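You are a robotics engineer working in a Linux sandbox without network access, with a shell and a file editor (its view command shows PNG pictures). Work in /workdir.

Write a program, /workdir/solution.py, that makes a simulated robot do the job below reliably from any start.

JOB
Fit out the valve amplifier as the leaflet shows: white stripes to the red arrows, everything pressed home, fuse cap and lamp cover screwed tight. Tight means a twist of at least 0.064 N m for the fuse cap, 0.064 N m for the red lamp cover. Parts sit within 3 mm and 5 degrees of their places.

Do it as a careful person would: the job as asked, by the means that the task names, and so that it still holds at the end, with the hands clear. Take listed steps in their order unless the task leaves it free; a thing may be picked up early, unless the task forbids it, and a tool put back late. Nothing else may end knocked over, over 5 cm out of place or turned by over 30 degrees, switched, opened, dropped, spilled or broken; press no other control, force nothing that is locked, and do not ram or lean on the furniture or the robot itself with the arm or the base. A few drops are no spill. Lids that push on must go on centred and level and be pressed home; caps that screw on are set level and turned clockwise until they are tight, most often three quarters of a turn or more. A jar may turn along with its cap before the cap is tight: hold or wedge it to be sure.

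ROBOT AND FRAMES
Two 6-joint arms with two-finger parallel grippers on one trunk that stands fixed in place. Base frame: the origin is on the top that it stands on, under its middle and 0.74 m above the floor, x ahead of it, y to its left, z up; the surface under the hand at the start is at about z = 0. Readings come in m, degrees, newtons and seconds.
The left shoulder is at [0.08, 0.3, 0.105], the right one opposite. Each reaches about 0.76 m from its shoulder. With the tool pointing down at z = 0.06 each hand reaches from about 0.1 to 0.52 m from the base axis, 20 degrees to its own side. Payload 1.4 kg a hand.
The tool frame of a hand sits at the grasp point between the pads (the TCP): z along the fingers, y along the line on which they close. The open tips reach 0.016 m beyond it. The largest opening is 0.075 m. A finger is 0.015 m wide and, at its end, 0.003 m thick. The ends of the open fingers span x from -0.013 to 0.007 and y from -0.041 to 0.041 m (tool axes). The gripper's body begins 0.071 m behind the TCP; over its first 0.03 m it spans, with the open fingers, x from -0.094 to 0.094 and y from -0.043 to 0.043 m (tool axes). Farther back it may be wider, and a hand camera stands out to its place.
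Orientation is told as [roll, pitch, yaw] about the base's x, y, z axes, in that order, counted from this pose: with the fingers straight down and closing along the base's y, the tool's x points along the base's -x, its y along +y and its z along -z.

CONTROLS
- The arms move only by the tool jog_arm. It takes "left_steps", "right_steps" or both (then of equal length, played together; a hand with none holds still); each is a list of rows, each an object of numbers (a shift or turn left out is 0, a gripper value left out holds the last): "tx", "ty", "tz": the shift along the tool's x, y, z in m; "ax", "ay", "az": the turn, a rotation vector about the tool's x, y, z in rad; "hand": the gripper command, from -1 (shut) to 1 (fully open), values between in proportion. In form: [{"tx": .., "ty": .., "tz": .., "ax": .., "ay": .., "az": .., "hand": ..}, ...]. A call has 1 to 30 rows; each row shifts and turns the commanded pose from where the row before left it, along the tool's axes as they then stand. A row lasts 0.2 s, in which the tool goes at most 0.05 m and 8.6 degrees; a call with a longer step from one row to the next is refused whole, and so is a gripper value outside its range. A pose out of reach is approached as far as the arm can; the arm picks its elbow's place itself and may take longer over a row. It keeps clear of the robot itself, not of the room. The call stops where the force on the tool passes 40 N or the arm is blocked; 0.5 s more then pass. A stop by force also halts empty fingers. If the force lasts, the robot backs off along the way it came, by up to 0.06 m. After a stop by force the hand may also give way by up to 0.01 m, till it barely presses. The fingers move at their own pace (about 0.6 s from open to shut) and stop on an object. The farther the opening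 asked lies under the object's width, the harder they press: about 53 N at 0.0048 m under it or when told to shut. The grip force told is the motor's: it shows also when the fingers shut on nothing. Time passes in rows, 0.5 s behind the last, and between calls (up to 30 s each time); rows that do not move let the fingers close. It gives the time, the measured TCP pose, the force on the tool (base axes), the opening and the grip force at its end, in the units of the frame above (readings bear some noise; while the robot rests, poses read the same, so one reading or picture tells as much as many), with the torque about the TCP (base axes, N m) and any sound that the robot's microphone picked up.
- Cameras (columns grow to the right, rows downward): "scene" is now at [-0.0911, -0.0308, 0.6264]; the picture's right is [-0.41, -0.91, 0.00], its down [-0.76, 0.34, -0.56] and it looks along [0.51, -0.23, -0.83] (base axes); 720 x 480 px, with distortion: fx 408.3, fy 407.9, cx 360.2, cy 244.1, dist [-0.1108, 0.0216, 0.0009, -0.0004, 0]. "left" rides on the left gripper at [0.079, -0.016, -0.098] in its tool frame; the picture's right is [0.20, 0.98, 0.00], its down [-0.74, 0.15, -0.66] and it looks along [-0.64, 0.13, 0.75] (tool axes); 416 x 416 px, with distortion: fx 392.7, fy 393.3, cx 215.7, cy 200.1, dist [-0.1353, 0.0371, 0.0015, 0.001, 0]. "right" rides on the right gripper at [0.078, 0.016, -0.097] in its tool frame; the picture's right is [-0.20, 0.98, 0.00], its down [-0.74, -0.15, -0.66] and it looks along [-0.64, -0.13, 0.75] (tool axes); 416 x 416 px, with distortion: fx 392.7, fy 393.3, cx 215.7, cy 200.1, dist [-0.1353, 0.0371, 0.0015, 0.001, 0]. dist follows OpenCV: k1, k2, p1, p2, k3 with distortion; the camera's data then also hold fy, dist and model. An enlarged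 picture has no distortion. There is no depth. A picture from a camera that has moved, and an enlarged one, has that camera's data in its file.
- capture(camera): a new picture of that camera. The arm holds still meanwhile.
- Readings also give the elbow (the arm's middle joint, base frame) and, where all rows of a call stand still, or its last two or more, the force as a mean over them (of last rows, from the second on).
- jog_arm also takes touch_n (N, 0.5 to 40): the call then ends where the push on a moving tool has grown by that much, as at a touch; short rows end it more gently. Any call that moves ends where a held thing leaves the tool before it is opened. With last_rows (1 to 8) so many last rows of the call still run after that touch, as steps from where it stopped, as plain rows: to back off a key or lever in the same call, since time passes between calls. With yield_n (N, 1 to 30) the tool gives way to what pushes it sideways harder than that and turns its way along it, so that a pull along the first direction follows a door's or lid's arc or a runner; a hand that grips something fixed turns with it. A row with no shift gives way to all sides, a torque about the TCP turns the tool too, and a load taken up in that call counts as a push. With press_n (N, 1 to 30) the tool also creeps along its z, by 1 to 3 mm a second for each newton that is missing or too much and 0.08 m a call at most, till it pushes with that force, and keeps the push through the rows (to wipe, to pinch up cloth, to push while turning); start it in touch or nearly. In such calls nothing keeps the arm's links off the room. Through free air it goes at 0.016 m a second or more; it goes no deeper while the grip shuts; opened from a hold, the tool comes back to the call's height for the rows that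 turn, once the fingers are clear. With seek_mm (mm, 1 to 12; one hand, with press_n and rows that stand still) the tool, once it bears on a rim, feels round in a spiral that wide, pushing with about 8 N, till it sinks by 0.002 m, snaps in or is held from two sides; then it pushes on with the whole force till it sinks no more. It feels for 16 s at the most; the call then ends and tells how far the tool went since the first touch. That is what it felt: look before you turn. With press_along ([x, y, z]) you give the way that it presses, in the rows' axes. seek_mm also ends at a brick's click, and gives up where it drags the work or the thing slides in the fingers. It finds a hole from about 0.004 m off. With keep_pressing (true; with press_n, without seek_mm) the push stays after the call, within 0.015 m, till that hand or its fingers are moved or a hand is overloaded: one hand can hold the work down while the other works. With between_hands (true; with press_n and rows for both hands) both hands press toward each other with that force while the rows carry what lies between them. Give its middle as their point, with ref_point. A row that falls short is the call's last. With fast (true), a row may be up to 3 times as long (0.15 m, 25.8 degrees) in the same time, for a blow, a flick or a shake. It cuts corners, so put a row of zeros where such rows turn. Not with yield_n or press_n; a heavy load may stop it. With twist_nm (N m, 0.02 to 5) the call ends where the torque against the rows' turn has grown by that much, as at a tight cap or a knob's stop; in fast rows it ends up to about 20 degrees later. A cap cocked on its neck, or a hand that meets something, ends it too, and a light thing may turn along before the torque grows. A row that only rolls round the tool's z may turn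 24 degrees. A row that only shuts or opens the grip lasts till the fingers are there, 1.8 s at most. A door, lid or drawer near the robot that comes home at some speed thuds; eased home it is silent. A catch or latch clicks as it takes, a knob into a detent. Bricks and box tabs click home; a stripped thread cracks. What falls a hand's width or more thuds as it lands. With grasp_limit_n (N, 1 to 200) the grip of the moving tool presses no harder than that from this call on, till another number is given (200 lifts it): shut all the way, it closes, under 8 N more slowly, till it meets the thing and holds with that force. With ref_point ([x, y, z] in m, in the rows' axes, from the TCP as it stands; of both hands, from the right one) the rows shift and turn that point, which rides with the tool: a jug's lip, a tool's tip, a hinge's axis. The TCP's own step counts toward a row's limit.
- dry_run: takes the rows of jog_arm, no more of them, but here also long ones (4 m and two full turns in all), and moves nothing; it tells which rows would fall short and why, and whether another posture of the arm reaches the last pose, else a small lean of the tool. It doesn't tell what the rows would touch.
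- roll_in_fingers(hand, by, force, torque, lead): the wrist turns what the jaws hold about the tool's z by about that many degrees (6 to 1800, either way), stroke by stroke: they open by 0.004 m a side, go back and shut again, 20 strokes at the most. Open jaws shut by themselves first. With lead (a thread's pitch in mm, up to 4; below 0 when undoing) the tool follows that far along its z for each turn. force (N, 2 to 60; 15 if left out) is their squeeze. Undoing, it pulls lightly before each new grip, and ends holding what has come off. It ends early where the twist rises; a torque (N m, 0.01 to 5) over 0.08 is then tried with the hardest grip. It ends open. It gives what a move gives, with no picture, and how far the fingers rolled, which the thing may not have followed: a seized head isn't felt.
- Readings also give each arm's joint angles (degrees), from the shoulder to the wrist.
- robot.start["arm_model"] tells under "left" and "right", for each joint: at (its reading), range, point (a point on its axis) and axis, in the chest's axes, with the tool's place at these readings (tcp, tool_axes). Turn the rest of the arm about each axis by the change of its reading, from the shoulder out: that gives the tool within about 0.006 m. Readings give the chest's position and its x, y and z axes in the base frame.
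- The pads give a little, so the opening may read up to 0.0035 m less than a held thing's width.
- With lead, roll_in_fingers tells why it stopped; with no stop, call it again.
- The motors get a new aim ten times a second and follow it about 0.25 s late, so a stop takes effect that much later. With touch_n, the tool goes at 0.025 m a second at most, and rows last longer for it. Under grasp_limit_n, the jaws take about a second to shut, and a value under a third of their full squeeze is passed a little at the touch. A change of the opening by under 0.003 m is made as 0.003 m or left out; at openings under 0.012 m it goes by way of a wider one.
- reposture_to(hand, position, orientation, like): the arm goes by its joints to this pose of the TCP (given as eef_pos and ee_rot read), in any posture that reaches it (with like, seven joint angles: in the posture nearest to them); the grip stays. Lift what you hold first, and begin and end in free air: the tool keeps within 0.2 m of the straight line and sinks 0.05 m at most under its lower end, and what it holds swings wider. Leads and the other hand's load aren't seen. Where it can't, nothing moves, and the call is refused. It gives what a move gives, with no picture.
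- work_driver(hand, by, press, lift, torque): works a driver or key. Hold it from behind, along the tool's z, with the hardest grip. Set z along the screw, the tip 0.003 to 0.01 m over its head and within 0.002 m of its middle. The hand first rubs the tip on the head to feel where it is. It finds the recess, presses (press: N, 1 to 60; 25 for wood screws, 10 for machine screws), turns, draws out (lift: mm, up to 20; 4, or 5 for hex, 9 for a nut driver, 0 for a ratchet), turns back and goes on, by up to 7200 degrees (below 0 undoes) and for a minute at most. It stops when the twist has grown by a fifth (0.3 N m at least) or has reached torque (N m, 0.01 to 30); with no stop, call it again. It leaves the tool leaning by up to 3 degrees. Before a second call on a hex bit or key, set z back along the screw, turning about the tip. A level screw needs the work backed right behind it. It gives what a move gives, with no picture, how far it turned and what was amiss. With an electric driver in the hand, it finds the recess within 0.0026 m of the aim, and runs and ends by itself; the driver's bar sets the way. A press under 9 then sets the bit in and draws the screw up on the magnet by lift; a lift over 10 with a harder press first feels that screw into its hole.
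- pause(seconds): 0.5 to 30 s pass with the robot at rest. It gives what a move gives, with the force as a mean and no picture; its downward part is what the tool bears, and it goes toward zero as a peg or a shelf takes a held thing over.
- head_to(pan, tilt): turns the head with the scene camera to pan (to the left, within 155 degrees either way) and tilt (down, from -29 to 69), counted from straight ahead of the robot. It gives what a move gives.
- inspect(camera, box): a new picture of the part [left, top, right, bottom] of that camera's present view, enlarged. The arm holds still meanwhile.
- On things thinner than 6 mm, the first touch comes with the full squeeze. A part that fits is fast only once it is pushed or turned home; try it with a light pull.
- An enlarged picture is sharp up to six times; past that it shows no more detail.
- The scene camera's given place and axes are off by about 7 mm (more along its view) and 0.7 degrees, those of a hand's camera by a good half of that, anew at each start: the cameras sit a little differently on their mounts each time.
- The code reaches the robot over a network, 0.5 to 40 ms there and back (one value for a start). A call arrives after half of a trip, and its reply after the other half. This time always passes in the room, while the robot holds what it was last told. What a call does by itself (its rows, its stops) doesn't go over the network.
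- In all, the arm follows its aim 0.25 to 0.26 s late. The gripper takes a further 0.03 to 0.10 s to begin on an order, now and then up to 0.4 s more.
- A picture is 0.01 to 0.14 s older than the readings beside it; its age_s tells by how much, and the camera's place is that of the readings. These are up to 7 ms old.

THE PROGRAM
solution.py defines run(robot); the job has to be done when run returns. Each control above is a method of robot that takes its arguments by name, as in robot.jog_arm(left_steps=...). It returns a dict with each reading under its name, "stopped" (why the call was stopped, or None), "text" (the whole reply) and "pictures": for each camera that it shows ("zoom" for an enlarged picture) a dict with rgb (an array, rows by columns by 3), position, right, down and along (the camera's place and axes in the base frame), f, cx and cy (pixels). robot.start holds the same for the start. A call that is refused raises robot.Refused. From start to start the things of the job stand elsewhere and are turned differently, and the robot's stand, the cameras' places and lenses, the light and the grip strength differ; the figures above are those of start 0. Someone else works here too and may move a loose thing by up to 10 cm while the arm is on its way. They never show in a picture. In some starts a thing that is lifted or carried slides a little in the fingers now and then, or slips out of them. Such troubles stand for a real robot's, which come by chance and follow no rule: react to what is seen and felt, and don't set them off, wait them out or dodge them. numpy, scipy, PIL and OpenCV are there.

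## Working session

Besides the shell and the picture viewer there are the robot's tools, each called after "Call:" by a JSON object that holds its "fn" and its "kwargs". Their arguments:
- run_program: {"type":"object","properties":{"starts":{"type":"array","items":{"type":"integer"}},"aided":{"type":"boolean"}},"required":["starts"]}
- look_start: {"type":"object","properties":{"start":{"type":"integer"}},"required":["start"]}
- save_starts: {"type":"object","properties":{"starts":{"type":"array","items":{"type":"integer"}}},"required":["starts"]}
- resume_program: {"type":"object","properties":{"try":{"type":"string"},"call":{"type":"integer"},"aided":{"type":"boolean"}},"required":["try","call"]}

Start 0 reads:
clock: 0.0
left_eef_pos: [0.3968, 0.2972, 0.1132]
left_ee_rot: [-0.2, 1.3, 0.0]
left_contact_force: [0.2, -0.4, 0.0]
left_ft_torque: [0.02, 0.0, 0.03]
left_width: 0.075
left_grasp_force: 0.2
left_joint angles: [0.4, 25.6, 0.0, 76.1, 79.6, 89.8, 0.4]
left_elbow: [0.1938, 0.2989, 0.3429]
right_eef_pos: [0.0837, -0.6429, 0.1179]
right_ee_rot: [0.0, 0.3, -0.7]
right_contact_force: [0.2, 1.0, 0.1]
right_ft_torque: [0.0, 0.05, 0.0]
right_width: 0.075
right_grasp_force: 0.1
right_joint angles: [-78.7, 17.3, 0.0, 86.3, 76.5, 90.3, -78.1]
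right_elbow: [0.0789, -0.3958, 0.3568]
chest position: [-0.0001, -0.0, 0.1049]
chest axes: [[1.0, 0.0, 0.0], [0.0, 1.0, 0.0], [0.0, 0.0, 1.0]]
head pan, tilt: [-24.0, 56.2]
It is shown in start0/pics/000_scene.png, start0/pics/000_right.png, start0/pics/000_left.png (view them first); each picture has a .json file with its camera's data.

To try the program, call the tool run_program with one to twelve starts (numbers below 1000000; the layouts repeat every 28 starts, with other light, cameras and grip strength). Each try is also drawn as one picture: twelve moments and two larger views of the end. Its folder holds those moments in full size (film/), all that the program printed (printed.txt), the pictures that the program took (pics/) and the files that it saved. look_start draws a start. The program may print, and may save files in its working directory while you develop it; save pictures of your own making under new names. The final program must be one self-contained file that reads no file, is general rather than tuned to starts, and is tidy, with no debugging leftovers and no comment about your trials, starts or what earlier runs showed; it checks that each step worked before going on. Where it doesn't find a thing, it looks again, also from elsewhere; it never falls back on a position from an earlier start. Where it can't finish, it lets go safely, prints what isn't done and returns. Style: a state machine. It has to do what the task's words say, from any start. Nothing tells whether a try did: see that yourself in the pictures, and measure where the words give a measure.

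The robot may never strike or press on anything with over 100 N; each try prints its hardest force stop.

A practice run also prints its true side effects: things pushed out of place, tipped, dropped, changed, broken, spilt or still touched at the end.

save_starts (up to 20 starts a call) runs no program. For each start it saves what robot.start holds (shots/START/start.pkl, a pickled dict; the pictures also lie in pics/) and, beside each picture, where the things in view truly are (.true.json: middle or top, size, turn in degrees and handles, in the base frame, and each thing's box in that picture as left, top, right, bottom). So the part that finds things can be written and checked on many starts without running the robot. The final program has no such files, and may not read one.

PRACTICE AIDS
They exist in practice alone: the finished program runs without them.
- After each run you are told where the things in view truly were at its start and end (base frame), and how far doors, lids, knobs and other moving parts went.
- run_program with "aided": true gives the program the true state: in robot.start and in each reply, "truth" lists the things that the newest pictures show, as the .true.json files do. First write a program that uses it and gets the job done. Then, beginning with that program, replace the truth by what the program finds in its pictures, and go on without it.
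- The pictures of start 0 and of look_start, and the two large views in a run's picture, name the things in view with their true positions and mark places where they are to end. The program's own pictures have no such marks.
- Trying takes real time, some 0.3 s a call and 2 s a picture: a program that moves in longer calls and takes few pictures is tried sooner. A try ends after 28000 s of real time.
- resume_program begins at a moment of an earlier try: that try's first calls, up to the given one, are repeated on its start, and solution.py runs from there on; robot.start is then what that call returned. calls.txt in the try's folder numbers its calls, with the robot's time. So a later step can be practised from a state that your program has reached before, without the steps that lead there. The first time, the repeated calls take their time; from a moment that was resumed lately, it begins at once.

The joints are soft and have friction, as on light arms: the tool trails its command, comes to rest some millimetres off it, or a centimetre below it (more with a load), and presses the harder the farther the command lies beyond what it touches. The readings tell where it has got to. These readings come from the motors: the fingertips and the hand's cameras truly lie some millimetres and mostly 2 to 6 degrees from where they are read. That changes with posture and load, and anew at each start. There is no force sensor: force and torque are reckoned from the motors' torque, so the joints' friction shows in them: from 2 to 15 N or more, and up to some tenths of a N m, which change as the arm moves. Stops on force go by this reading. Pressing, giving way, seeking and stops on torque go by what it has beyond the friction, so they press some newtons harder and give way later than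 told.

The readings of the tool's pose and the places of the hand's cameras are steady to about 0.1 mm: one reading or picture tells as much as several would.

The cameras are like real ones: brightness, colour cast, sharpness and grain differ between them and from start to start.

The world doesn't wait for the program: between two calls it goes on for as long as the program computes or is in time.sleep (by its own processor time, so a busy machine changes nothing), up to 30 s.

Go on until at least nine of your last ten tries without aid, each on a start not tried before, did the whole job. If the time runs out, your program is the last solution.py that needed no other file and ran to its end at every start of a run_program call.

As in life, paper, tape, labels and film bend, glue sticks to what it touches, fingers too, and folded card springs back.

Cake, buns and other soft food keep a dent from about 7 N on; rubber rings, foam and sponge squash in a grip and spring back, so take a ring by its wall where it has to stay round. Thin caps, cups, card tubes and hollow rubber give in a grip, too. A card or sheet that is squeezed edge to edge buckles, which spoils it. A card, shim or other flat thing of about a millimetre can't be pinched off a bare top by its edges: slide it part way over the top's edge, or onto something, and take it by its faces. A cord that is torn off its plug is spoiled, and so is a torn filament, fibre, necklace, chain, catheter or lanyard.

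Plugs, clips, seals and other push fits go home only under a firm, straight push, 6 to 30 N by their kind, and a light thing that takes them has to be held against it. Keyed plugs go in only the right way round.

```bash
cd /workdir; ls -laR . | head -50; cat start0/pics/*.json; nproc; free -g; python3 -V; pip list 2>/dev/null
```

```text
.:
total 16
drwxr-xr-x  4 agent agent 4096 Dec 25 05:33 .
drwxr-xr-x 22 root  root  4096 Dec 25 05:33 ..
drwxr-xr-x  2 agent agent 4096 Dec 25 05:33 pics
drwxr-xr-x  3 agent agent 4096 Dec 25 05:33 start0

./pics:
total 8
drwxr-xr-x 2 agent agent 4096 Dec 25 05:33 .
drwxr-xr-x 4 agent agent 4096 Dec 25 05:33 ..

./start0:
total 12
drwxr-xr-x 3 agent agent 4096 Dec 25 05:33 .
drwxr-xr-x 4 agent agent 4096 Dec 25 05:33 ..
drwxr-xr-x 2 agent agent 4096 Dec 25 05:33 pics

./start0/pics:
total 984
drwxr-xr-x 2 agent agent   4096 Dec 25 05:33 .
drwxr-xr-x 3 agent agent   4096 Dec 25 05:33 ..
-rw-r--r-- 1 agent agent    272 Jan  1  1970 000_left.json
-rw-r--r-- 1 agent agent 221646 Jan  1  1970 000_left.png
-rw-r--r-- 1 agent agent    278 Jan  1  1970 000_right.json
-rw-r--r-- 1 agent agent 217671 Jan  1  1970 000_right.png
-rw-r--r-- 1 agent agent    278 Jan  1  1970 000_scene.json
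-rw-r--r-- 1 agent agent 538465 Jan  1  1970 000_scene.png
{"position": [0.3205, 0.2811, 0.213], "right": [-0.2037, 0.979, 0.0016], "down": [0.7527, 0.1556, 0.6396], "along": [0.626, 0.1314, -0.7686], "f": 392.7, "cx": 215.7, "cy": 200.1, "fy": 393.3, "dist": [-0.1353, 0.0371, 0.0015, 0.001, 0], "model": "radial", "age_s": 0.031}{"position": [0.0062, -0.6259, 0.2156], "right": [0.2137, 0.9769, -0.0002], "down": [0.7407, -0.1619, 0.6521], "along": [0.6371, -0.1394, -0.7581], "f": 392.7, "cx": 215.7, "cy": 200.1, "fy": 393.3, "dist": [-0.1353, 0.0371, 0.0015, 0.001, 0], "model": "radial", "age_s": 0.031}{"position": [-0.0911, -0.0308, 0.6264], "right": [-0.4075, -0.9132, 0.0], "down": [-0.7584, 0.3385, -0.557], "along": [0.5086, -0.227, -0.8305], "f": 408.3, "cx": 360.2, "cy": 244.1, "fy": 407.9, "dist": [-0.1108, 0.0216, 0.0009, -0.0004, 0], "model": "radial", "age_s": 0.018}2
               total        used        free      shared  buff/cache   available
Mem:               3           0           3           0           0           3
Swap:              0           0           0
Python 3.13.15
```

View /workdir/start0/pics/000_scene.png

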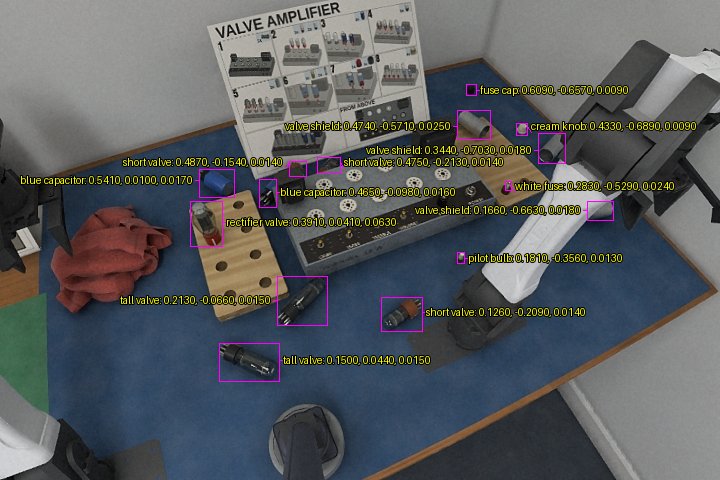

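View /workdir/start0/pics/000_right.png

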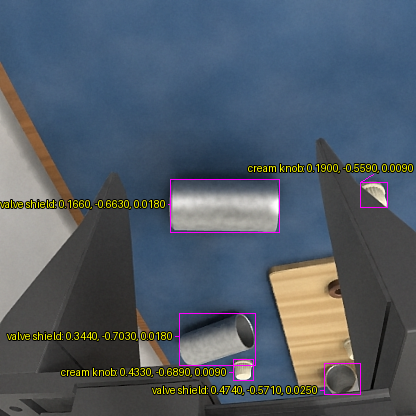

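View /workdir/start0/pics/000_left.png

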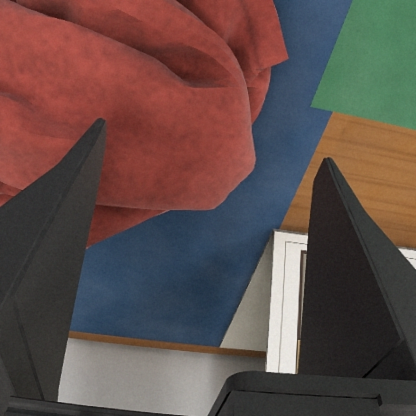

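Call:
{"fn": "save_starts", "kwargs": {"starts": [0,1,2,3,4,5,6,7,8,9,10,11,12,13]}}

```text
shots/0: start.pkl, pics/000_scene.true.json, pics/000_right.true.json, pics/000_left.true.json
shots/1: start.pkl, pics/000_scene.true.json, pics/000_right.true.json, pics/000_left.true.json
shots/2: start.pkl, pics/000_scene.true.json, pics/000_right.true.json, pics/000_left.true.json
shots/3: start.pkl, pics/000_scene.true.json, pics/000_right.true.json, pics/000_left.true.json
shots/4: start.pkl, pics/000_scene.true.json, pics/000_right.true.json, pics/000_left.true.json
shots/5: start.pkl, pics/000_scene.true.json, pics/000_right.true.json, pics/000_left.true.json
shots/6: start.pkl, pics/000_scene.true.json, pics/000_right.true.json, pics/000_left.true.json
shots/7: start.pkl, pics/000_scene.true.json, pics/000_right.true.json, pics/000_left.true.json
shots/8: start.pkl, pics/000_scene.true.json, pics/000_right.true.json, pics/000_left.true.json
shots/9: start.pkl, pics/000_scene.true.json, pics/000_right.true.json, pics/000_left.true.json
shots/10: start.pkl, pics/000_scene.true.json, pics/000_right.true.json, pics/000_left.true.json
shots/11: start.pkl, pics/000_scene.true.json, pics/000_right.true.json, pics/000_left.true.json
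shots/12: start.pkl, pics/000_scene.true.json, pics/000_right.true.json, pics/000_left.true.json
shots/13: start.pkl, pics/000_scene.true.json, pics/000_right.true.json, pics/000_left.true.json
```

```bash
cd /workdir; cat shots/0/pics/000_scene.true.json; echo; cat shots/0/pics/000_right.true.json; echo; python3 -c "
import pickle
s=pickle.load(open('shots/0/start.pkl','rb'))
for k,v in s.items():
    if k=='pictures':
        for c,p in v.items(): print(c,{kk:(vv if kk!='rgb' else vv.shape) for kk,vv in p.items()})
    else: print(k,':',v)
"
```

```text
{"time_s": 0.0, "things": [{"name": "white fuse", "centre": [0.283, -0.529, 0.024], "size": [0.006, 0.006, 0.032], "yaw": -86.0, "tilt": 0, "foot_top_z": [0.008, 0.04], "box": [505, 181, 511, 190]}, {"name": "pilot bulb", "centre": [0.181, -0.356, 0.013], "size": [0.009, 0.009, 0.026], "yaw": -17.0, "tilt": 0, "foot_top_z": [0.0, 0.026], "box": [457, 252, 464, 263]}, {"name": "tall valve", "centre": [0.213, -0.066, 0.015], "size": [0.032, 0.032, 0.1], "yaw": 26.0, "tilt": 90, "foot_top_z": [-0.004, 0.035], "box": [277, 276, 327, 325]}, {"name": "tall valve", "centre": [0.15, 0.044, 0.015], "size": [0.032, 0.032, 0.1], "yaw": -47.0, "tilt": 90, "foot_top_z": [-0.004, 0.035], "box": [219, 343, 279, 381]}, {"name": "rectifier valve", "centre": [0.391, 0.041, 0.063], "size": [0.039, 0.039, 0.112], "yaw": -90.0, "tilt": 0, "foot_top_z": [0.008, 0.119], "box": [190, 201, 222, 246]}, {"name": "blue capacitor", "centre": [0.541, 0.01, 0.017], "size": [0.034, 0.034, 0.082], "yaw": -58.0, "tilt": 90, "foot_top_z": [-0.003, 0.037], "box": [199, 169, 234, 197]}, {"name": "blue capacitor", "centre": [0.465, -0.098, 0.016], "size": [0.034, 0.034, 0.082], "yaw": -145.0, "tilt": 90, "foot_top_z": [-0.004, 0.037], "box": [259, 179, 276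, 207]}, {"name": "short valve", "centre": [0.126, -0.209, 0.014], "size": [0.029, 0.029, 0.076], "yaw": -171.0, "tilt": 91, "foot_top_z": [-0.004, 0.032], "box": [381, 297, 422, 331]}, {"name": "short valve", "centre": [0.487, -0.154, 0.014], "size": [0.029, 0.029, 0.076], "yaw": -94.0, "tilt": 91, "foot_top_z": [-0.005, 0.033], "box": [289, 161, 306, 176]}, {"name": "short valve", "centre": [0.475, -0.213, 0.014], "size": [0.029, 0.029, 0.076], "yaw": 36.0, "tilt": 91, "foot_top_z": [-0.004, 0.032], "box": [317, 157, 340, 173]}, {"name": "valve shield", "centre": [0.474, -0.571, 0.025], "size": [0.035, 0.035, 0.07], "yaw": -74.0, "tilt": 91, "foot_top_z": [0.003, 0.047], "box": [457, 110, 490, 139]}, {"name": "valve shield", "centre": [0.344, -0.703, 0.018], "size": [0.035, 0.035, 0.07], "yaw": -149.0, "tilt": 90, "foot_top_z": [0.0, 0.035], "box": [538, 133, 565, 163]}, {"name": "valve shield", "centre": [0.166, -0.663, 0.018], "size": [0.035, 0.035, 0.07], "yaw": 175.0, "tilt": 90, "foot_top_z": [0.0, 0.035], "box": [587, 201, 613, 220]}, {"name": "fuse cap", "centre": [0.609, -0.657, 0.009], "size": [0.02, 0.02, 0.018], "yaw": 76.0, "tilt": 0, "foot_top_z": [0.0, 0.018], "box": [466, 84, 476, 95]}, {"name": "cream knob", "centre": [0.433, -0.689, 0.009], "size": [0.023, 0.023, 0.017], "yaw": 165.0, "tilt": 0, "foot_top_z": [0.0, 0.017], "box": [516, 123, 527, 135]}, {"name": "cream knob", "centre": [0.19, -0.559, 0.009], "size": [0.023, 0.023, 0.017], "yaw": -74.0, "tilt": 0, "foot_top_z": [0.0, 0.017]}]}
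{"time_s": 0.0, "things": [{"name": "white fuse", "centre": [0.283, -0.529, 0.024], "size": [0.006, 0.006, 0.032], "yaw": -86.0, "tilt": 0, "foot_top_z": [0.008, 0.04]}, {"name": "pilot bulb", "centre": [0.181, -0.356, 0.013], "size": [0.009, 0.009, 0.026], "yaw": -17.0, "tilt": 0, "foot_top_z": [0.0, 0.026]}, {"name": "tall valve", "centre": [0.213, -0.066, 0.015], "size": [0.032, 0.032, 0.1], "yaw": 26.0, "tilt": 90, "foot_top_z": [-0.004, 0.035]}, {"name": "tall valve", "centre": [0.15, 0.044, 0.015], "size": [0.032, 0.032, 0.1], "yaw": -47.0, "tilt": 90, "foot_top_z": [-0.004, 0.035]}, {"name": "rectifier valve", "centre": [0.391, 0.041, 0.063], "size": [0.039, 0.039, 0.112], "yaw": -90.0, "tilt": 0, "foot_top_z": [0.008, 0.119]}, {"name": "blue capacitor", "centre": [0.541, 0.01, 0.017], "size": [0.034, 0.034, 0.082], "yaw": -58.0, "tilt": 90, "foot_top_z": [-0.003, 0.037]}, {"name": "blue capacitor", "centre": [0.465, -0.098, 0.016], "size": [0.034, 0.034, 0.082], "yaw": -145.0, "tilt": 90, "foot_top_z": [-0.004, 0.037]}, {"name": "short valve", "centre": [0.126, -0.209, 0.014], "size": [0.029, 0.029, 0.076], "yaw": -171.0, "tilt": 91, "foot_top_z": [-0.004, 0.032]}, {"name": "short valve", "centre": [0.487, -0.154, 0.014], "size": [0.029, 0.029, 0.076], "yaw": -94.0, "tilt": 91, "foot_top_z": [-0.005, 0.033]}, {"name": "short valve", "centre": [0.475, -0.213, 0.014], "size": [0.029, 0.029, 0.076], "yaw": 36.0, "tilt": 91, "foot_top_z": [-0.004, 0.032]}, {"name": "valve shield", "centre": [0.474, -0.571, 0.025], "size": [0.035, 0.035, 0.07], "yaw": -74.0, "tilt": 91, "foot_top_z": [0.003, 0.047], "box": [324, 363, 360, 394]}, {"name": "valve shield", "centre": [0.344, -0.703, 0.018], "size": [0.035, 0.035, 0.07], "yaw": -149.0, "tilt": 90, "foot_top_z": [0.0, 0.035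], "box": [179, 313, 255, 365]}, {"name": "valve shield", "centre": [0.166, -0.663, 0.018], "size": [0.035, 0.035, 0.07], "yaw": 175.0, "tilt": 90, "foot_top_z": [0.0, 0.035], "box": [170, 179, 279, 232]}, {"name": "fuse cap", "centre": [0.609, -0.657, 0.009], "size": [0.02, 0.02, 0.018], "yaw": 76.0, "tilt": 0, "foot_top_z": [0.0, 0.018]}, {"name": "cream knob", "centre": [0.433, -0.689, 0.009], "size": [0.023, 0.023, 0.017], "yaw": 165.0, "tilt": 0, "foot_top_z": [0.0, 0.017], "box": [233, 359, 253, 380]}, {"name": "cream knob", "centre": [0.19, -0.559, 0.009], "size": [0.023, 0.023, 0.017], "yaw": -74.0, "tilt": 0, "foot_top_z": [0.0, 0.017], "box": [360, 182, 387, 207]}]}
stopped : None
text : clock: 0.0
left_eef_pos: [0.3968, 0.2972, 0.1132]
left_ee_rot: [-0.2, 1.3, 0.0]
left_contact_force: [0.2, -0.4, 0.0]
left_ft_torque: [0.02, 0.0, 0.03]
left_width: 0.075
left_grasp_force: 0.2
left_joint angles: [0.4, 25.6, 0.0, 76.1, 79.6, 89.8, 0.4]
left_elbow: [0.1938, 0.2989, 0.3429]
right_eef_pos: [0.0837, -0.6429, 0.1179]
right_ee_rot: [0.0, 0.3, -0.7]
right_contact_force: [0.2, 1.0, 0.1]
right_ft_torque: [0.0, 0.05, 0.0]
right_width: 0.075
right_grasp_force: 0.1
right_joint angles: [-78.7, 17.3, 0.0, 86.3, 76.5, 90.3, -78.1]
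right_elbow: [0.0789, -0.3958, 0.3568]
chest position: [-0.0001, -0.0, 0.1049]
chest axes: [[1.0, 0.0, 0.0], [0.0, 1.0, 0.0], [0.0, 0.0, 1.0]]
head pan, tilt: [-24.0, 56.2]
clock : 0.0
left_eef_pos : [0.3968, 0.2972, 0.1132]
left_ee_rot : [-0.2, 1.3, 0.0]
left_contact_force : [0.2, -0.4, 0.0]
left_ft_torque : [0.02, 0.0, 0.03]
left_width : 0.075
left_grasp_force : 0.2
left_joint angles : [0.4, 25.6, 0.0, 76.1, 79.6, 89.8, 0.4]
left_elbow : [0.1938, 0.2989, 0.3429]
right_eef_pos : [0.0837, -0.6429, 0.1179]
right_ee_rot : [0.0, 0.3, -0.7]
right_contact_force : [0.2, 1.0, 0.1]
right_ft_torque : [0.0, 0.05, 0.0]
right_width : 0.075
right_grasp_force : 0.1
right_joint angles : [-78.7, 17.3, 0.0, 86.3, 76.5, 90.3, -78.1]
right_elbow : [0.0789, -0.3958, 0.3568]
chest position : [-0.0001, -0.0, 0.1049]
chest axes : [[1.0, 0.0, 0.0], [0.0, 1.0, 0.0], [0.0, 0.0, 1.0]]
head pan, tilt : [-24.0, 56.2]
scene {'position': array([-0.0911, -0.0308,  0.6264]), 'right': array([-0.4075, -0.9132,  0.    ]), 'down': array([-0.7584,  0.3385, -0.557 ]), 'along': array([ 0.5086, -0.227 , -0.8305]), 'f': 408.3, 'cx': 360.2, 'cy': 244.1, 'fy': 407.9, 'dist': array([-0.1108,  0.0216,  0.0009, -0.0004,  0.    ]), 'model': 'radial', 'age_s': 0.018, 'rgb': (480, 720, 3)}
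right {'position': array([ 0.0062, -0.6259,  0.2156]), 'right': array([ 2.137e-01,  9.769e-01, -2.000e-04]), 'down': array([ 0.7407, -0.1619,  0.6521]), 'along': array([ 0.6371, -0.1394, -0.7581]), 'f': 392.7, 'cx': 215.7, 'cy': 200.1, 'fy': 393.3, 'dist': array([-0.1353,  0.0371,  0.0015,  0.001 ,  0.    ]), 'model': 'radial', 'age_s': 0.031, 'rgb': (416, 416, 3)}
left {'position': array([0.3205, 0.2811, 0.213 ]), 'right': array([-0.2037,  0.979 ,  0.0016]), 'down': array([0.7527, 0.1556, 0.6396]), 'along': array([ 0.626 ,  0.1314, -0.7686]), 'f': 392.7, 'cx': 215.7, 'cy': 200.1, 'fy': 393.3, 'dist': array([-0.1353,  0.0371,  0.0015,  0.001 ,  0.    ]), 'model': 'radial', 'age_s': 0.031, 'rgb': (416, 416, 3)}
arm_model : {'left': {'at': [0.35, 25.6, 0.0, 76.06, 79.59, 89.79, 0.37], 'range': [[-148.0, 173.0], [-88.0, 118.0], [0.0, 0.0], [2.0, 175.0], [-88.0, 88.0], [2.0, 178.0], [-118.0, 118.0]], 'point': [[0.06, 0.3, -0.0409], [0.08, 0.2999, 0.0], [0.08, 0.2999, 0.0], [0.1941, 0.2992, 0.2381], [0.4461, 0.2976, 0.2474], [0.484, 0.2974, 0.1725], [0.4438, 0.2975, 0.1381]], 'axis': [[0.0, 0.0, -1.0], [0.0061, 1.0, 0.0], [0.0, 0.0, 0.0], [0.0061, 1.0, 0.0], [0.0061, 1.0, 0.0], [0.9997, -0.0061, -0.0218], [0.0218, 0.0035, 0.9998]], 'slides': [False, False, False, False, False, False, False], 'tcp': [0.3969, 0.2971, 0.0081], 'tool_axes': [[-0.9998, -0.0004, 0.0219], [-0.0004, 1.0, -0.0034], [-0.0218, -0.0035, -0.9998]]}, 'right': {'at': [-78.72, 17.25, 0.0, 86.33, 76.51, 90.31, -78.06], 'range': [[-148.0, 173.0], [-88.0, 118.0], [0.0, 0.0], [2.0, 175.0], [-88.0, 88.0], [2.0, 178.0], [-118.0, 118.0]], 'point': [[0.06, -0.3, -0.0409], [0.0639, -0.3196, 0.0], [0.0639, -0.3196, 0.0], [0.0793, -0.3964, 0.2522], [0.1286, -0.6438, 0.2529], [0.1363, -0.6824, 0.1789], [0.1284, -0.6436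, 0.1436]], 'axis': [[0.0, 0.0, 1.0], [0.9807, 0.1956, 0.0], [0.0, 0.0, 0.0], [0.9807, 0.1956, 0.0], [0.9807, 0.1956, 0.0], [-0.1956, 0.9807, 0.0016], [-0.0056, 0.0005, -1.0]], 'slides': [False, False, False, False, False, False, False], 'tcp': [0.0836, -0.6431, 0.0129], 'tool_axes': [[-0.9999, 0.0115, 0.0056], [0.0115, 0.9999, 0.0004], [-0.0056, 0.0005, -1.0]]}}
```

Call:
{"fn": "save_starts", "kwargs": {"starts": [14,15,16,17,18,19,20,21,22,23,24,25,26,27]}}

```text
shots/14: start.pkl, pics/000_scene.true.json, pics/000_right.true.json, pics/000_left.true.json
shots/15: start.pkl, pics/000_scene.true.json, pics/000_right.true.json, pics/000_left.true.json
shots/16: start.pkl, pics/000_scene.true.json, pics/000_right.true.json, pics/000_left.true.json
shots/17: start.pkl, pics/000_scene.true.json, pics/000_right.true.json, pics/000_left.true.json
shots/18: start.pkl, pics/000_scene.true.json, pics/000_right.true.json, pics/000_left.true.json
shots/19: start.pkl, pics/000_scene.true.json, pics/000_right.true.json, pics/000_left.true.json
shots/20: start.pkl, pics/000_scene.true.json, pics/000_right.true.json, pics/000_left.true.json
shots/21: start.pkl, pics/000_scene.true.json, pics/000_right.true.json, pics/000_left.true.json
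shots/22: start.pkl, pics/000_scene.true.json, pics/000_right.true.json, pics/000_left.true.json
shots/23: start.pkl, pics/000_scene.true.json, pics/000_right.true.json, pics/000_left.true.json
shots/24: start.pkl, pics/000_scene.true.json, pics/000_right.true.json, pics/000_left.true.json
shots/25: start.pkl, pics/000_scene.true.json, pics/000_right.true.json, pics/000_left.true.json
shots/26: start.pkl, pics/000_scene.true.json, pics/000_right.true.json, pics/000_left.true.json
shots/27: start.pkl, pics/000_scene.true.json, pics/000_right.true.json, pics/000_left.true.json
```

```bash
cd /workdir; ls shots/0/pics; cat > /tmp/m.py <<'E'
import cv2, numpy as np, pickle
for k,rng in enumerate([range(0,6),range(6,12),range(12,18),range(18,24),range(24,28)]):
    ims=[]
    for i in rng:
        s=pickle.load(open(f'shots/{i}/start.pkl','rb'))
        im=s['pictures']['scene']['rgb'][:,:,::-1].copy()
        cv2.putText(im,str(i),(5,25),0,1,(0,255,255),2)
        ims.append(im)
    while len(ims)<6: ims.append(np.zeros_like(ims[0]))
    cv2.imwrite(f'/tmp/m{k}.png',np.vstack([np.hstack(ims[j:j+2]) for j in (0,2,4)]))
E
python3 /tmp/m.py
```

```text
000_left.json
000_left.png
000_left.true.json
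000_right.json
000_right.png
000_right.true.json
000_scene.json
000_scene.png
000_scene.true.json
```

View /tmp/m0.png

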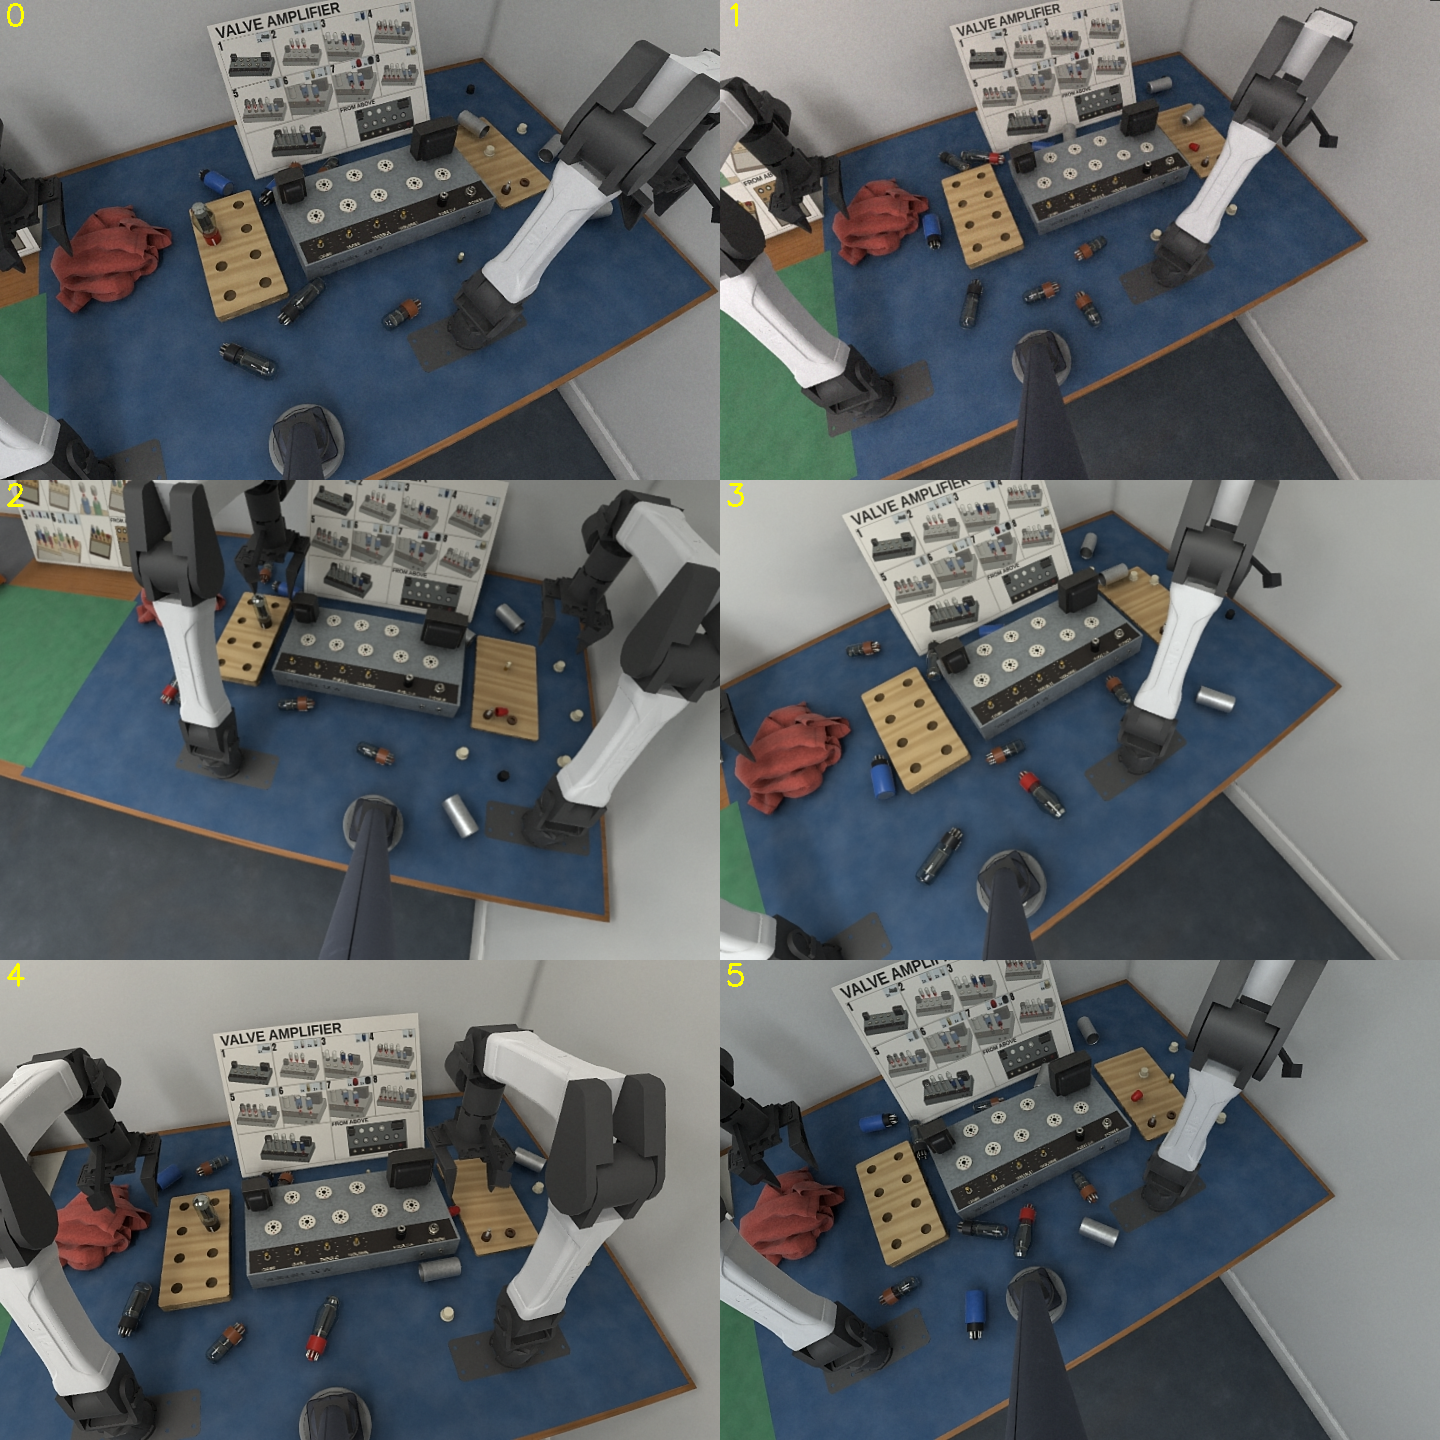

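```bash
cd /workdir; cat > solution.py <<'E'
import numpy as np
def run(robot):
    print([m for m in dir(robot) if not m.startswith('_')])
    print(robot.start.get('truth'))
    for box in [(205,0,435,180),(210,20,320,130),(310,0,425,110),(230,110,340,180),(320,80,430,160),(270,110,500,280),(280,160,400,240),(380,140,490,220),(290,190,420,280),(430,100,560,210),(180,180,300,330)]:
        r=robot.inspect(camera='scene',box=list(box))
        print(r['text'])
        print({k:(v if k!='rgb' else v.shape) for k,v in r['pictures']['zoom'].items()})
E
```

```text
(no output)
```

Call:
{"fn": "run_program", "kwargs": {"starts": [0], "aided": true}}

```text
start 0: the program ran to its end; ended at 0 s after 11 calls; force stops 0; side effects: none; picture: runs/003_start0/film.png
truly, at the start (base frame, m): white fuse middle [0.283, -0.529, 0.024], turned -86.0 degrees; pilot bulb middle [0.181, -0.356, 0.013], turned -17.0 degrees; tall valve middle [0.213, -0.066, 0.015], turned 26.0 degrees; tall valve middle [0.15, 0.044, 0.015], turned -47.0 degrees; rectifier valve middle [0.391, 0.041, 0.063], turned -90.0 degrees; blue capacitor middle [0.541, 0.01, 0.017], turned -58.0 degrees; blue capacitor middle [0.465, -0.098, 0.016], turned -145.0 degrees; short valve middle [0.126, -0.209, 0.014], turned -171.0 degrees; short valve middle [0.487, -0.154, 0.014], turned -94.0 degrees; short valve middle [0.475, -0.213, 0.014], turned 36.0 degrees; valve shield middle [0.474, -0.571, 0.025], turned -74.0 degrees; valve shield middle [0.344, -0.703, 0.018], turned -149.0 degrees; valve shield middle [0.166, -0.663, 0.018], turned 175.0 degrees; fuse cap middle [0.609, -0.657, 0.009], turned 76.0 degrees; cream knob middle [0.433, -0.689, 0.009], turned 165.0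 degrees; cream knob middle [0.19, -0.559, 0.009], turned -74.0 degrees
truly, at the end (base frame, m): white fuse middle [0.283, -0.529, 0.024], turned -86.0 degrees; pilot bulb middle [0.181, -0.356, 0.013], turned -17.0 degrees; tall valve middle [0.213, -0.066, 0.015], turned 26.0 degrees; tall valve middle [0.15, 0.044, 0.015], turned -47.0 degrees; rectifier valve middle [0.391, 0.041, 0.063], turned -90.0 degrees; blue capacitor middle [0.541, 0.01, 0.017], turned -58.0 degrees; blue capacitor middle [0.465, -0.098, 0.016], turned -145.0 degrees; short valve middle [0.126, -0.209, 0.014], turned -171.0 degrees; short valve middle [0.487, -0.154, 0.014], turned -94.0 degrees; short valve middle [0.475, -0.213, 0.014], turned 36.0 degrees; valve shield middle [0.474, -0.571, 0.025], turned -74.0 degrees; valve shield middle [0.344, -0.703, 0.018], turned -149.0 degrees; valve shield middle [0.166, -0.663, 0.018], turned 175.0 degrees; fuse cap middle [0.609, -0.657, 0.009], turned 76.0 degrees; cream knob middle [0.433, -0.689, 0.009], turned 165.0 degrees; cream knob middle [0.19, -0.559, 0.009], turned -74.0 degrees
cy': 1029.4, 'age_s': 0.028, 'rgb': (482, 720, 3)}
6.37 times; it has an f, cx and cy of its own
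{'position': array([-0.0911, -0.0308,  0.6264]), 'right': array([-0.4075, -0.9132,  0.    ]), 'down': array([-0.7584,  0.3385, -0.557 ]), 'along': array([ 0.5086, -0.227 , -0.8305]), 'f': 2600.7, 'cx': 849.0, 'cy': 884.1, 'age_s': 0.025, 'rgb': (482, 720, 3)}
5.78 times; it has an f, cx and cy of its own
{'position': array([-0.0911, -0.0308,  0.6264]), 'right': array([-0.4075, -0.9132,  0.    ]), 'down': array([-0.7584,  0.3385, -0.557 ]), 'along': array([ 0.5086, -0.227 , -0.8305]), 'f': 2359.4, 'cx': 272.0, 'cy': 971.1, 'age_s': 0.021, 'rgb': (482, 720, 3)}
2.77 times; it has an f, cx and cy of its own
{'position': array([-0.0911, -0.0308,  0.6264]), 'right': array([-0.4075, -0.9132,  0.    ]), 'down': array([-0.7584,  0.3385, -0.557 ]), 'along': array([ 0.5086, -0.227 , -0.8305]), 'f': 1129.6, 'cx': 288.4, 'cy': 381.4, 'age_s': 0.028, 'rgb': (482, 720, 3)}
5.95 times; it has an f, cx and cy of its own
{'position': array([-0.0911, -0.0308,  0.6264]), 'right': array([-0.4075, -0.9132,  0.    ]), 'down': array([-0.7584,  0.3385, -0.557 ]), 'along': array([ 0.5086, -0.227 , -0.8305]), 'f': 2429.7, 'cx': 481.6, 'cy': 506.0, 'age_s': 0.025, 'rgb': (482, 720, 3)}
5.87 times; it has an f, cx and cy of its own
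{'position': array([-0.0911, -0.0308,  0.6264]), 'right': array([-0.4075, -0.9132,  0.    ]), 'down': array([-0.7584,  0.3385, -0.557 ]), 'along': array([ 0.5086, -0.227 , -0.8305]), 'f': 2396.6, 'cx': -86.6, 'cy': 623.8, 'age_s': 0.032, 'rgb': (482, 720, 3)}
5.32 times; it has an f, cx and cy of its own
{'position': array([-0.0911, -0.0308,  0.6264]), 'right': array([-0.4075, -0.9132,  0.    ]), 'down': array([-0.7584,  0.3385, -0.557 ]), 'along': array([ 0.5086, -0.227 , -0.8305]), 'f': 2173.7, 'cx': 387.7, 'cy': 290.0, 'age_s': 0.028, 'rgb': (482, 720, 3)}
4.14 times; it has an f, cx and cy of its own
{'position': array([-0.0911, -0.0308,  0.6264]), 'right': array([-0.4075, -0.9132,  0.    ]), 'down': array([-0.7584,  0.3385, -0.557 ]), 'along': array([ 0.5086, -0.227 , -0.8305]), 'f': 1691.7, 'cx': -217.5, 'cy': 624.2, 'age_s': 0.025, 'rgb': (482, 720, 3)}
3.13 times; it has an f, cx and cy of its own
{'position': array([-0.0911, -0.0308,  0.6264]), 'right': array([-0.4075, -0.9132,  0.    ]), 'down': array([-0.7584,  0.3385, -0.557 ]), 'along': array([ 0.5086, -0.227 , -0.8305]), 'f': 1278.2, 'cx': 743.8, 'cy': 206.1, 'age_s': 0.032, 'rgb': (482, 720, 3)}
```

```bash
cd /workdir; ls runs/003_start0 runs/003_start0/*; head -c 1500 runs/003_start0/printed.txt; cat runs/003_start0/calls.txt; ls runs
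```

```text
runs/003_start0/calls.txt
runs/003_start0/film.png
runs/003_start0/printed.txt
runs/003_start0/solution.py

runs/003_start0:
calls.txt
film
film.png
pics
printed.txt
solution.py

runs/003_start0/film:
00_0s.png
01_0s.png
02_0s.png
03_0s.png
04_0s.png
05_0s.png
06_0s.png
07_0s.png
08_0s.png
09_0s.png
10_0s.png
11_0s.png

runs/003_start0/pics:
000_left.json
000_left.png
000_right.json
000_right.png
000_scene.json
000_scene.png
001_zoom.json
001_zoom.png
002_zoom.json
002_zoom.png
003_zoom.json
003_zoom.png
004_zoom.json
004_zoom.png
005_zoom.json
005_zoom.png
006_zoom.json
006_zoom.png
007_zoom.json
007_zoom.png
008_zoom.json
008_zoom.png
009_zoom.json
009_zoom.png
010_zoom.json
010_zoom.png
011_zoom.json
011_zoom.png
['Refused', 'start']
[{'name': 'white fuse', 'centre': [0.283, -0.529, 0.024], 'size': [0.006, 0.006, 0.032], 'yaw': -86.0, 'tilt': 0, 'foot_top_z': [0.008, 0.04]}, {'name': 'pilot bulb', 'centre': [0.181, -0.356, 0.013], 'size': [0.009, 0.009, 0.026], 'yaw': -17.0, 'tilt': 0, 'foot_top_z': [0.0, 0.026]}, {'name': 'tall valve', 'centre': [0.213, -0.066, 0.015], 'size': [0.032, 0.032, 0.1], 'yaw': 26.0, 'tilt': 90, 'foot_top_z': [-0.004, 0.035]}, {'name': 'tall valve', 'centre': [0.15, 0.044, 0.015], 'size': [0.032, 0.032, 0.1], 'yaw': -47.0, 'tilt': 90, 'foot_top_z': [-0.004, 0.035]}, {'name': 'rectifier valve', 'centre': [0.391, 0.041, 0.063], 'size': [0.039, 0.039, 0.112], 'yaw': -90.0, 'tilt': 0, 'foot_top_z': [0.008, 0.119]}, {'name': 'blue capacitor', 'centre': [0.541, 0.01, 0.017], 'size': [0.034, 0.034, 0.082], 'yaw': -58.0, 'tilt': 90, 'foot_top_z': [-0.003, 0.037]}, {'name': 'blue capacitor', 'centre': [0.465, -0.098, 0.016], 'size': [0.034, 0.034, 0.082], 'yaw': -145.0, 'tilt': 90, 'foot_top_z': [-0.004, 0.037]}, {'name': 'short valve',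 'centre': [0.126, -0.209, 0.014], 'size': [0.029, 0.029, 0.076], 'yaw': -171.0, 'tilt': 91, 'foot_top_z': [-0.004, 0.032]}, {'name': 'short valve', 'centre': [0.487, -0.154, 0.014], 'size': [0.029, 0.029, 0.076], 'yaw': -94.0, 'tilt': 91, 'foot_top_z': [-0.005, 0.033]}, {'name': 'short valve', 'centre': [0.475, -0.213, 0.014], 'size': [0.029, 0.029, 0.076], 'yaw': 36.0, 'tilt': 91, 'foot_top_z': [-0.004, 0.032]}, {'name': 'valve shie1 0.0 s inspect
2 0.1 s inspect
3 0.1 s inspect
4 0.1 s inspect
5 0.2 s inspect
6 0.2 s inspect
7 0.2 s inspect
8 0.3 s inspect
9 0.3 s inspect
10 0.3 s inspect
11 0.4 s inspect
003_start0
```

View /workdir/runs/003_start0/film.png

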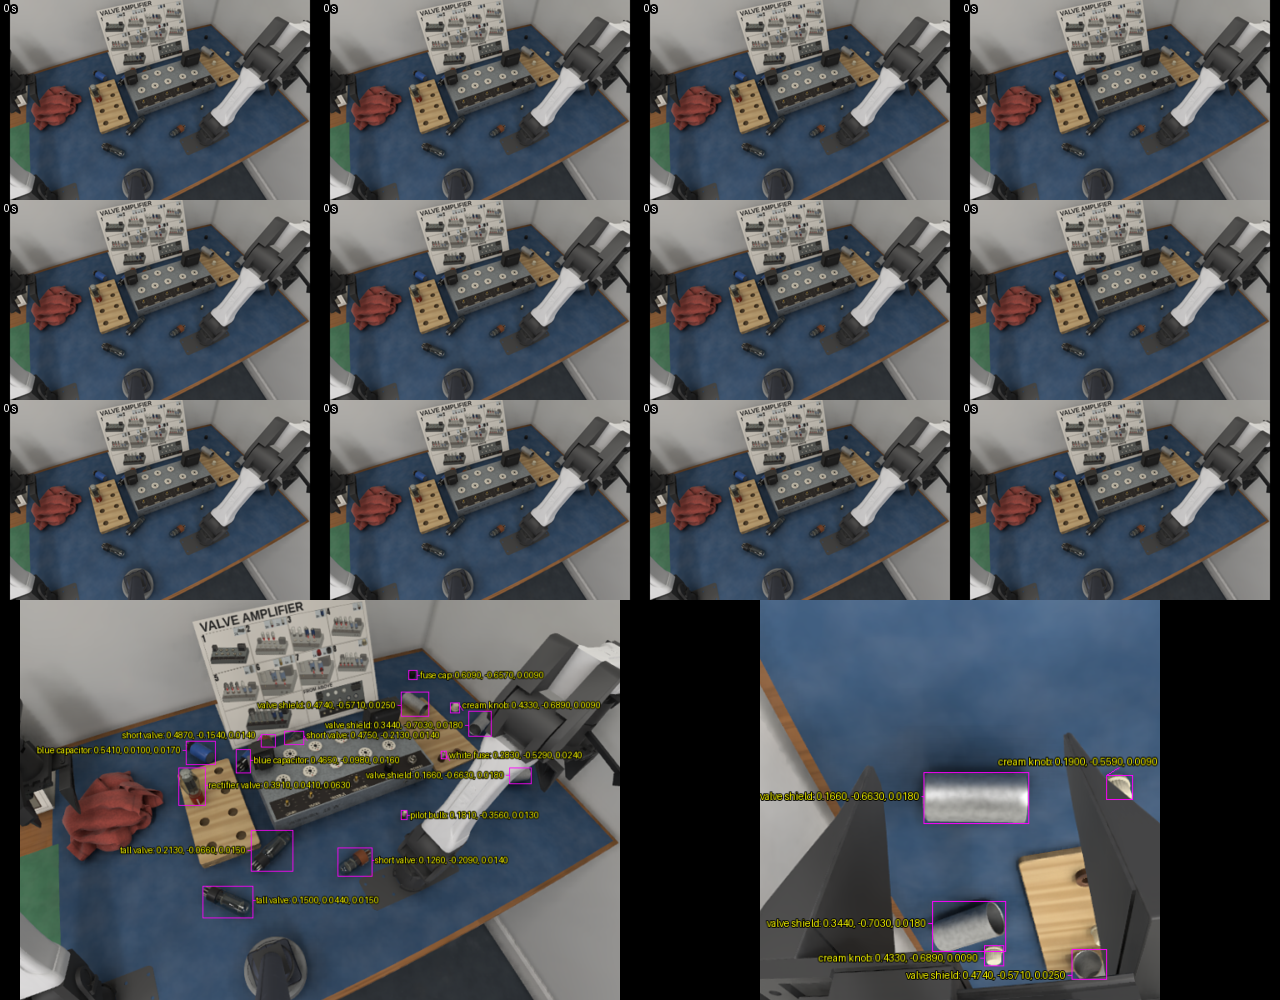

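```bash
cd /workdir; cat > mont.py <<'E'
import sys, cv2, numpy as np
def mont(files, out, cols=2, scale=1.0, label=True):
    ims=[]
    for f in files:
        im=cv2.imread(f) if isinstance(f,str) else f
        if scale!=1: im=cv2.resize(im,None,fx=scale,fy=scale,interpolation=cv2.INTER_AREA if scale<1 else cv2.INTER_CUBIC)
        if label and isinstance(f,str): cv2.putText(im,f.split('/')[-1][:-4],(3,14),0,0.45,(0,255,255),1)
        ims.append(im)
    h=max(i.shape[0] for i in ims); w=max(i.shape[1] for i in ims)
    rows=(len(ims)+cols-1)//cols
    M=np.zeros((rows*h,cols*w,3),np.uint8)
    for k,i in enumerate(ims):
        M[(k//cols)*h:(k//cols)*h+i.shape[0],(k%cols)*w:(k%cols)*w+i.shape[1]]=i
    cv2.imwrite(out,M)
if __name__=='__main__':
    mont(sys.argv[4:],sys.argv[1],int(sys.argv[2]),float(sys.argv[3]))
E
python3 mont.py /tmp/a.png 2 1 runs/003_start0/pics/00[2-5]_zoom.png;  python3 mont.py /tmp/b.png 2 1 runs/003_start0/pics/00[6-9]_zoom.png runs/003_start0/pics/01[01]_zoom.png
```

```text
(no output)
```

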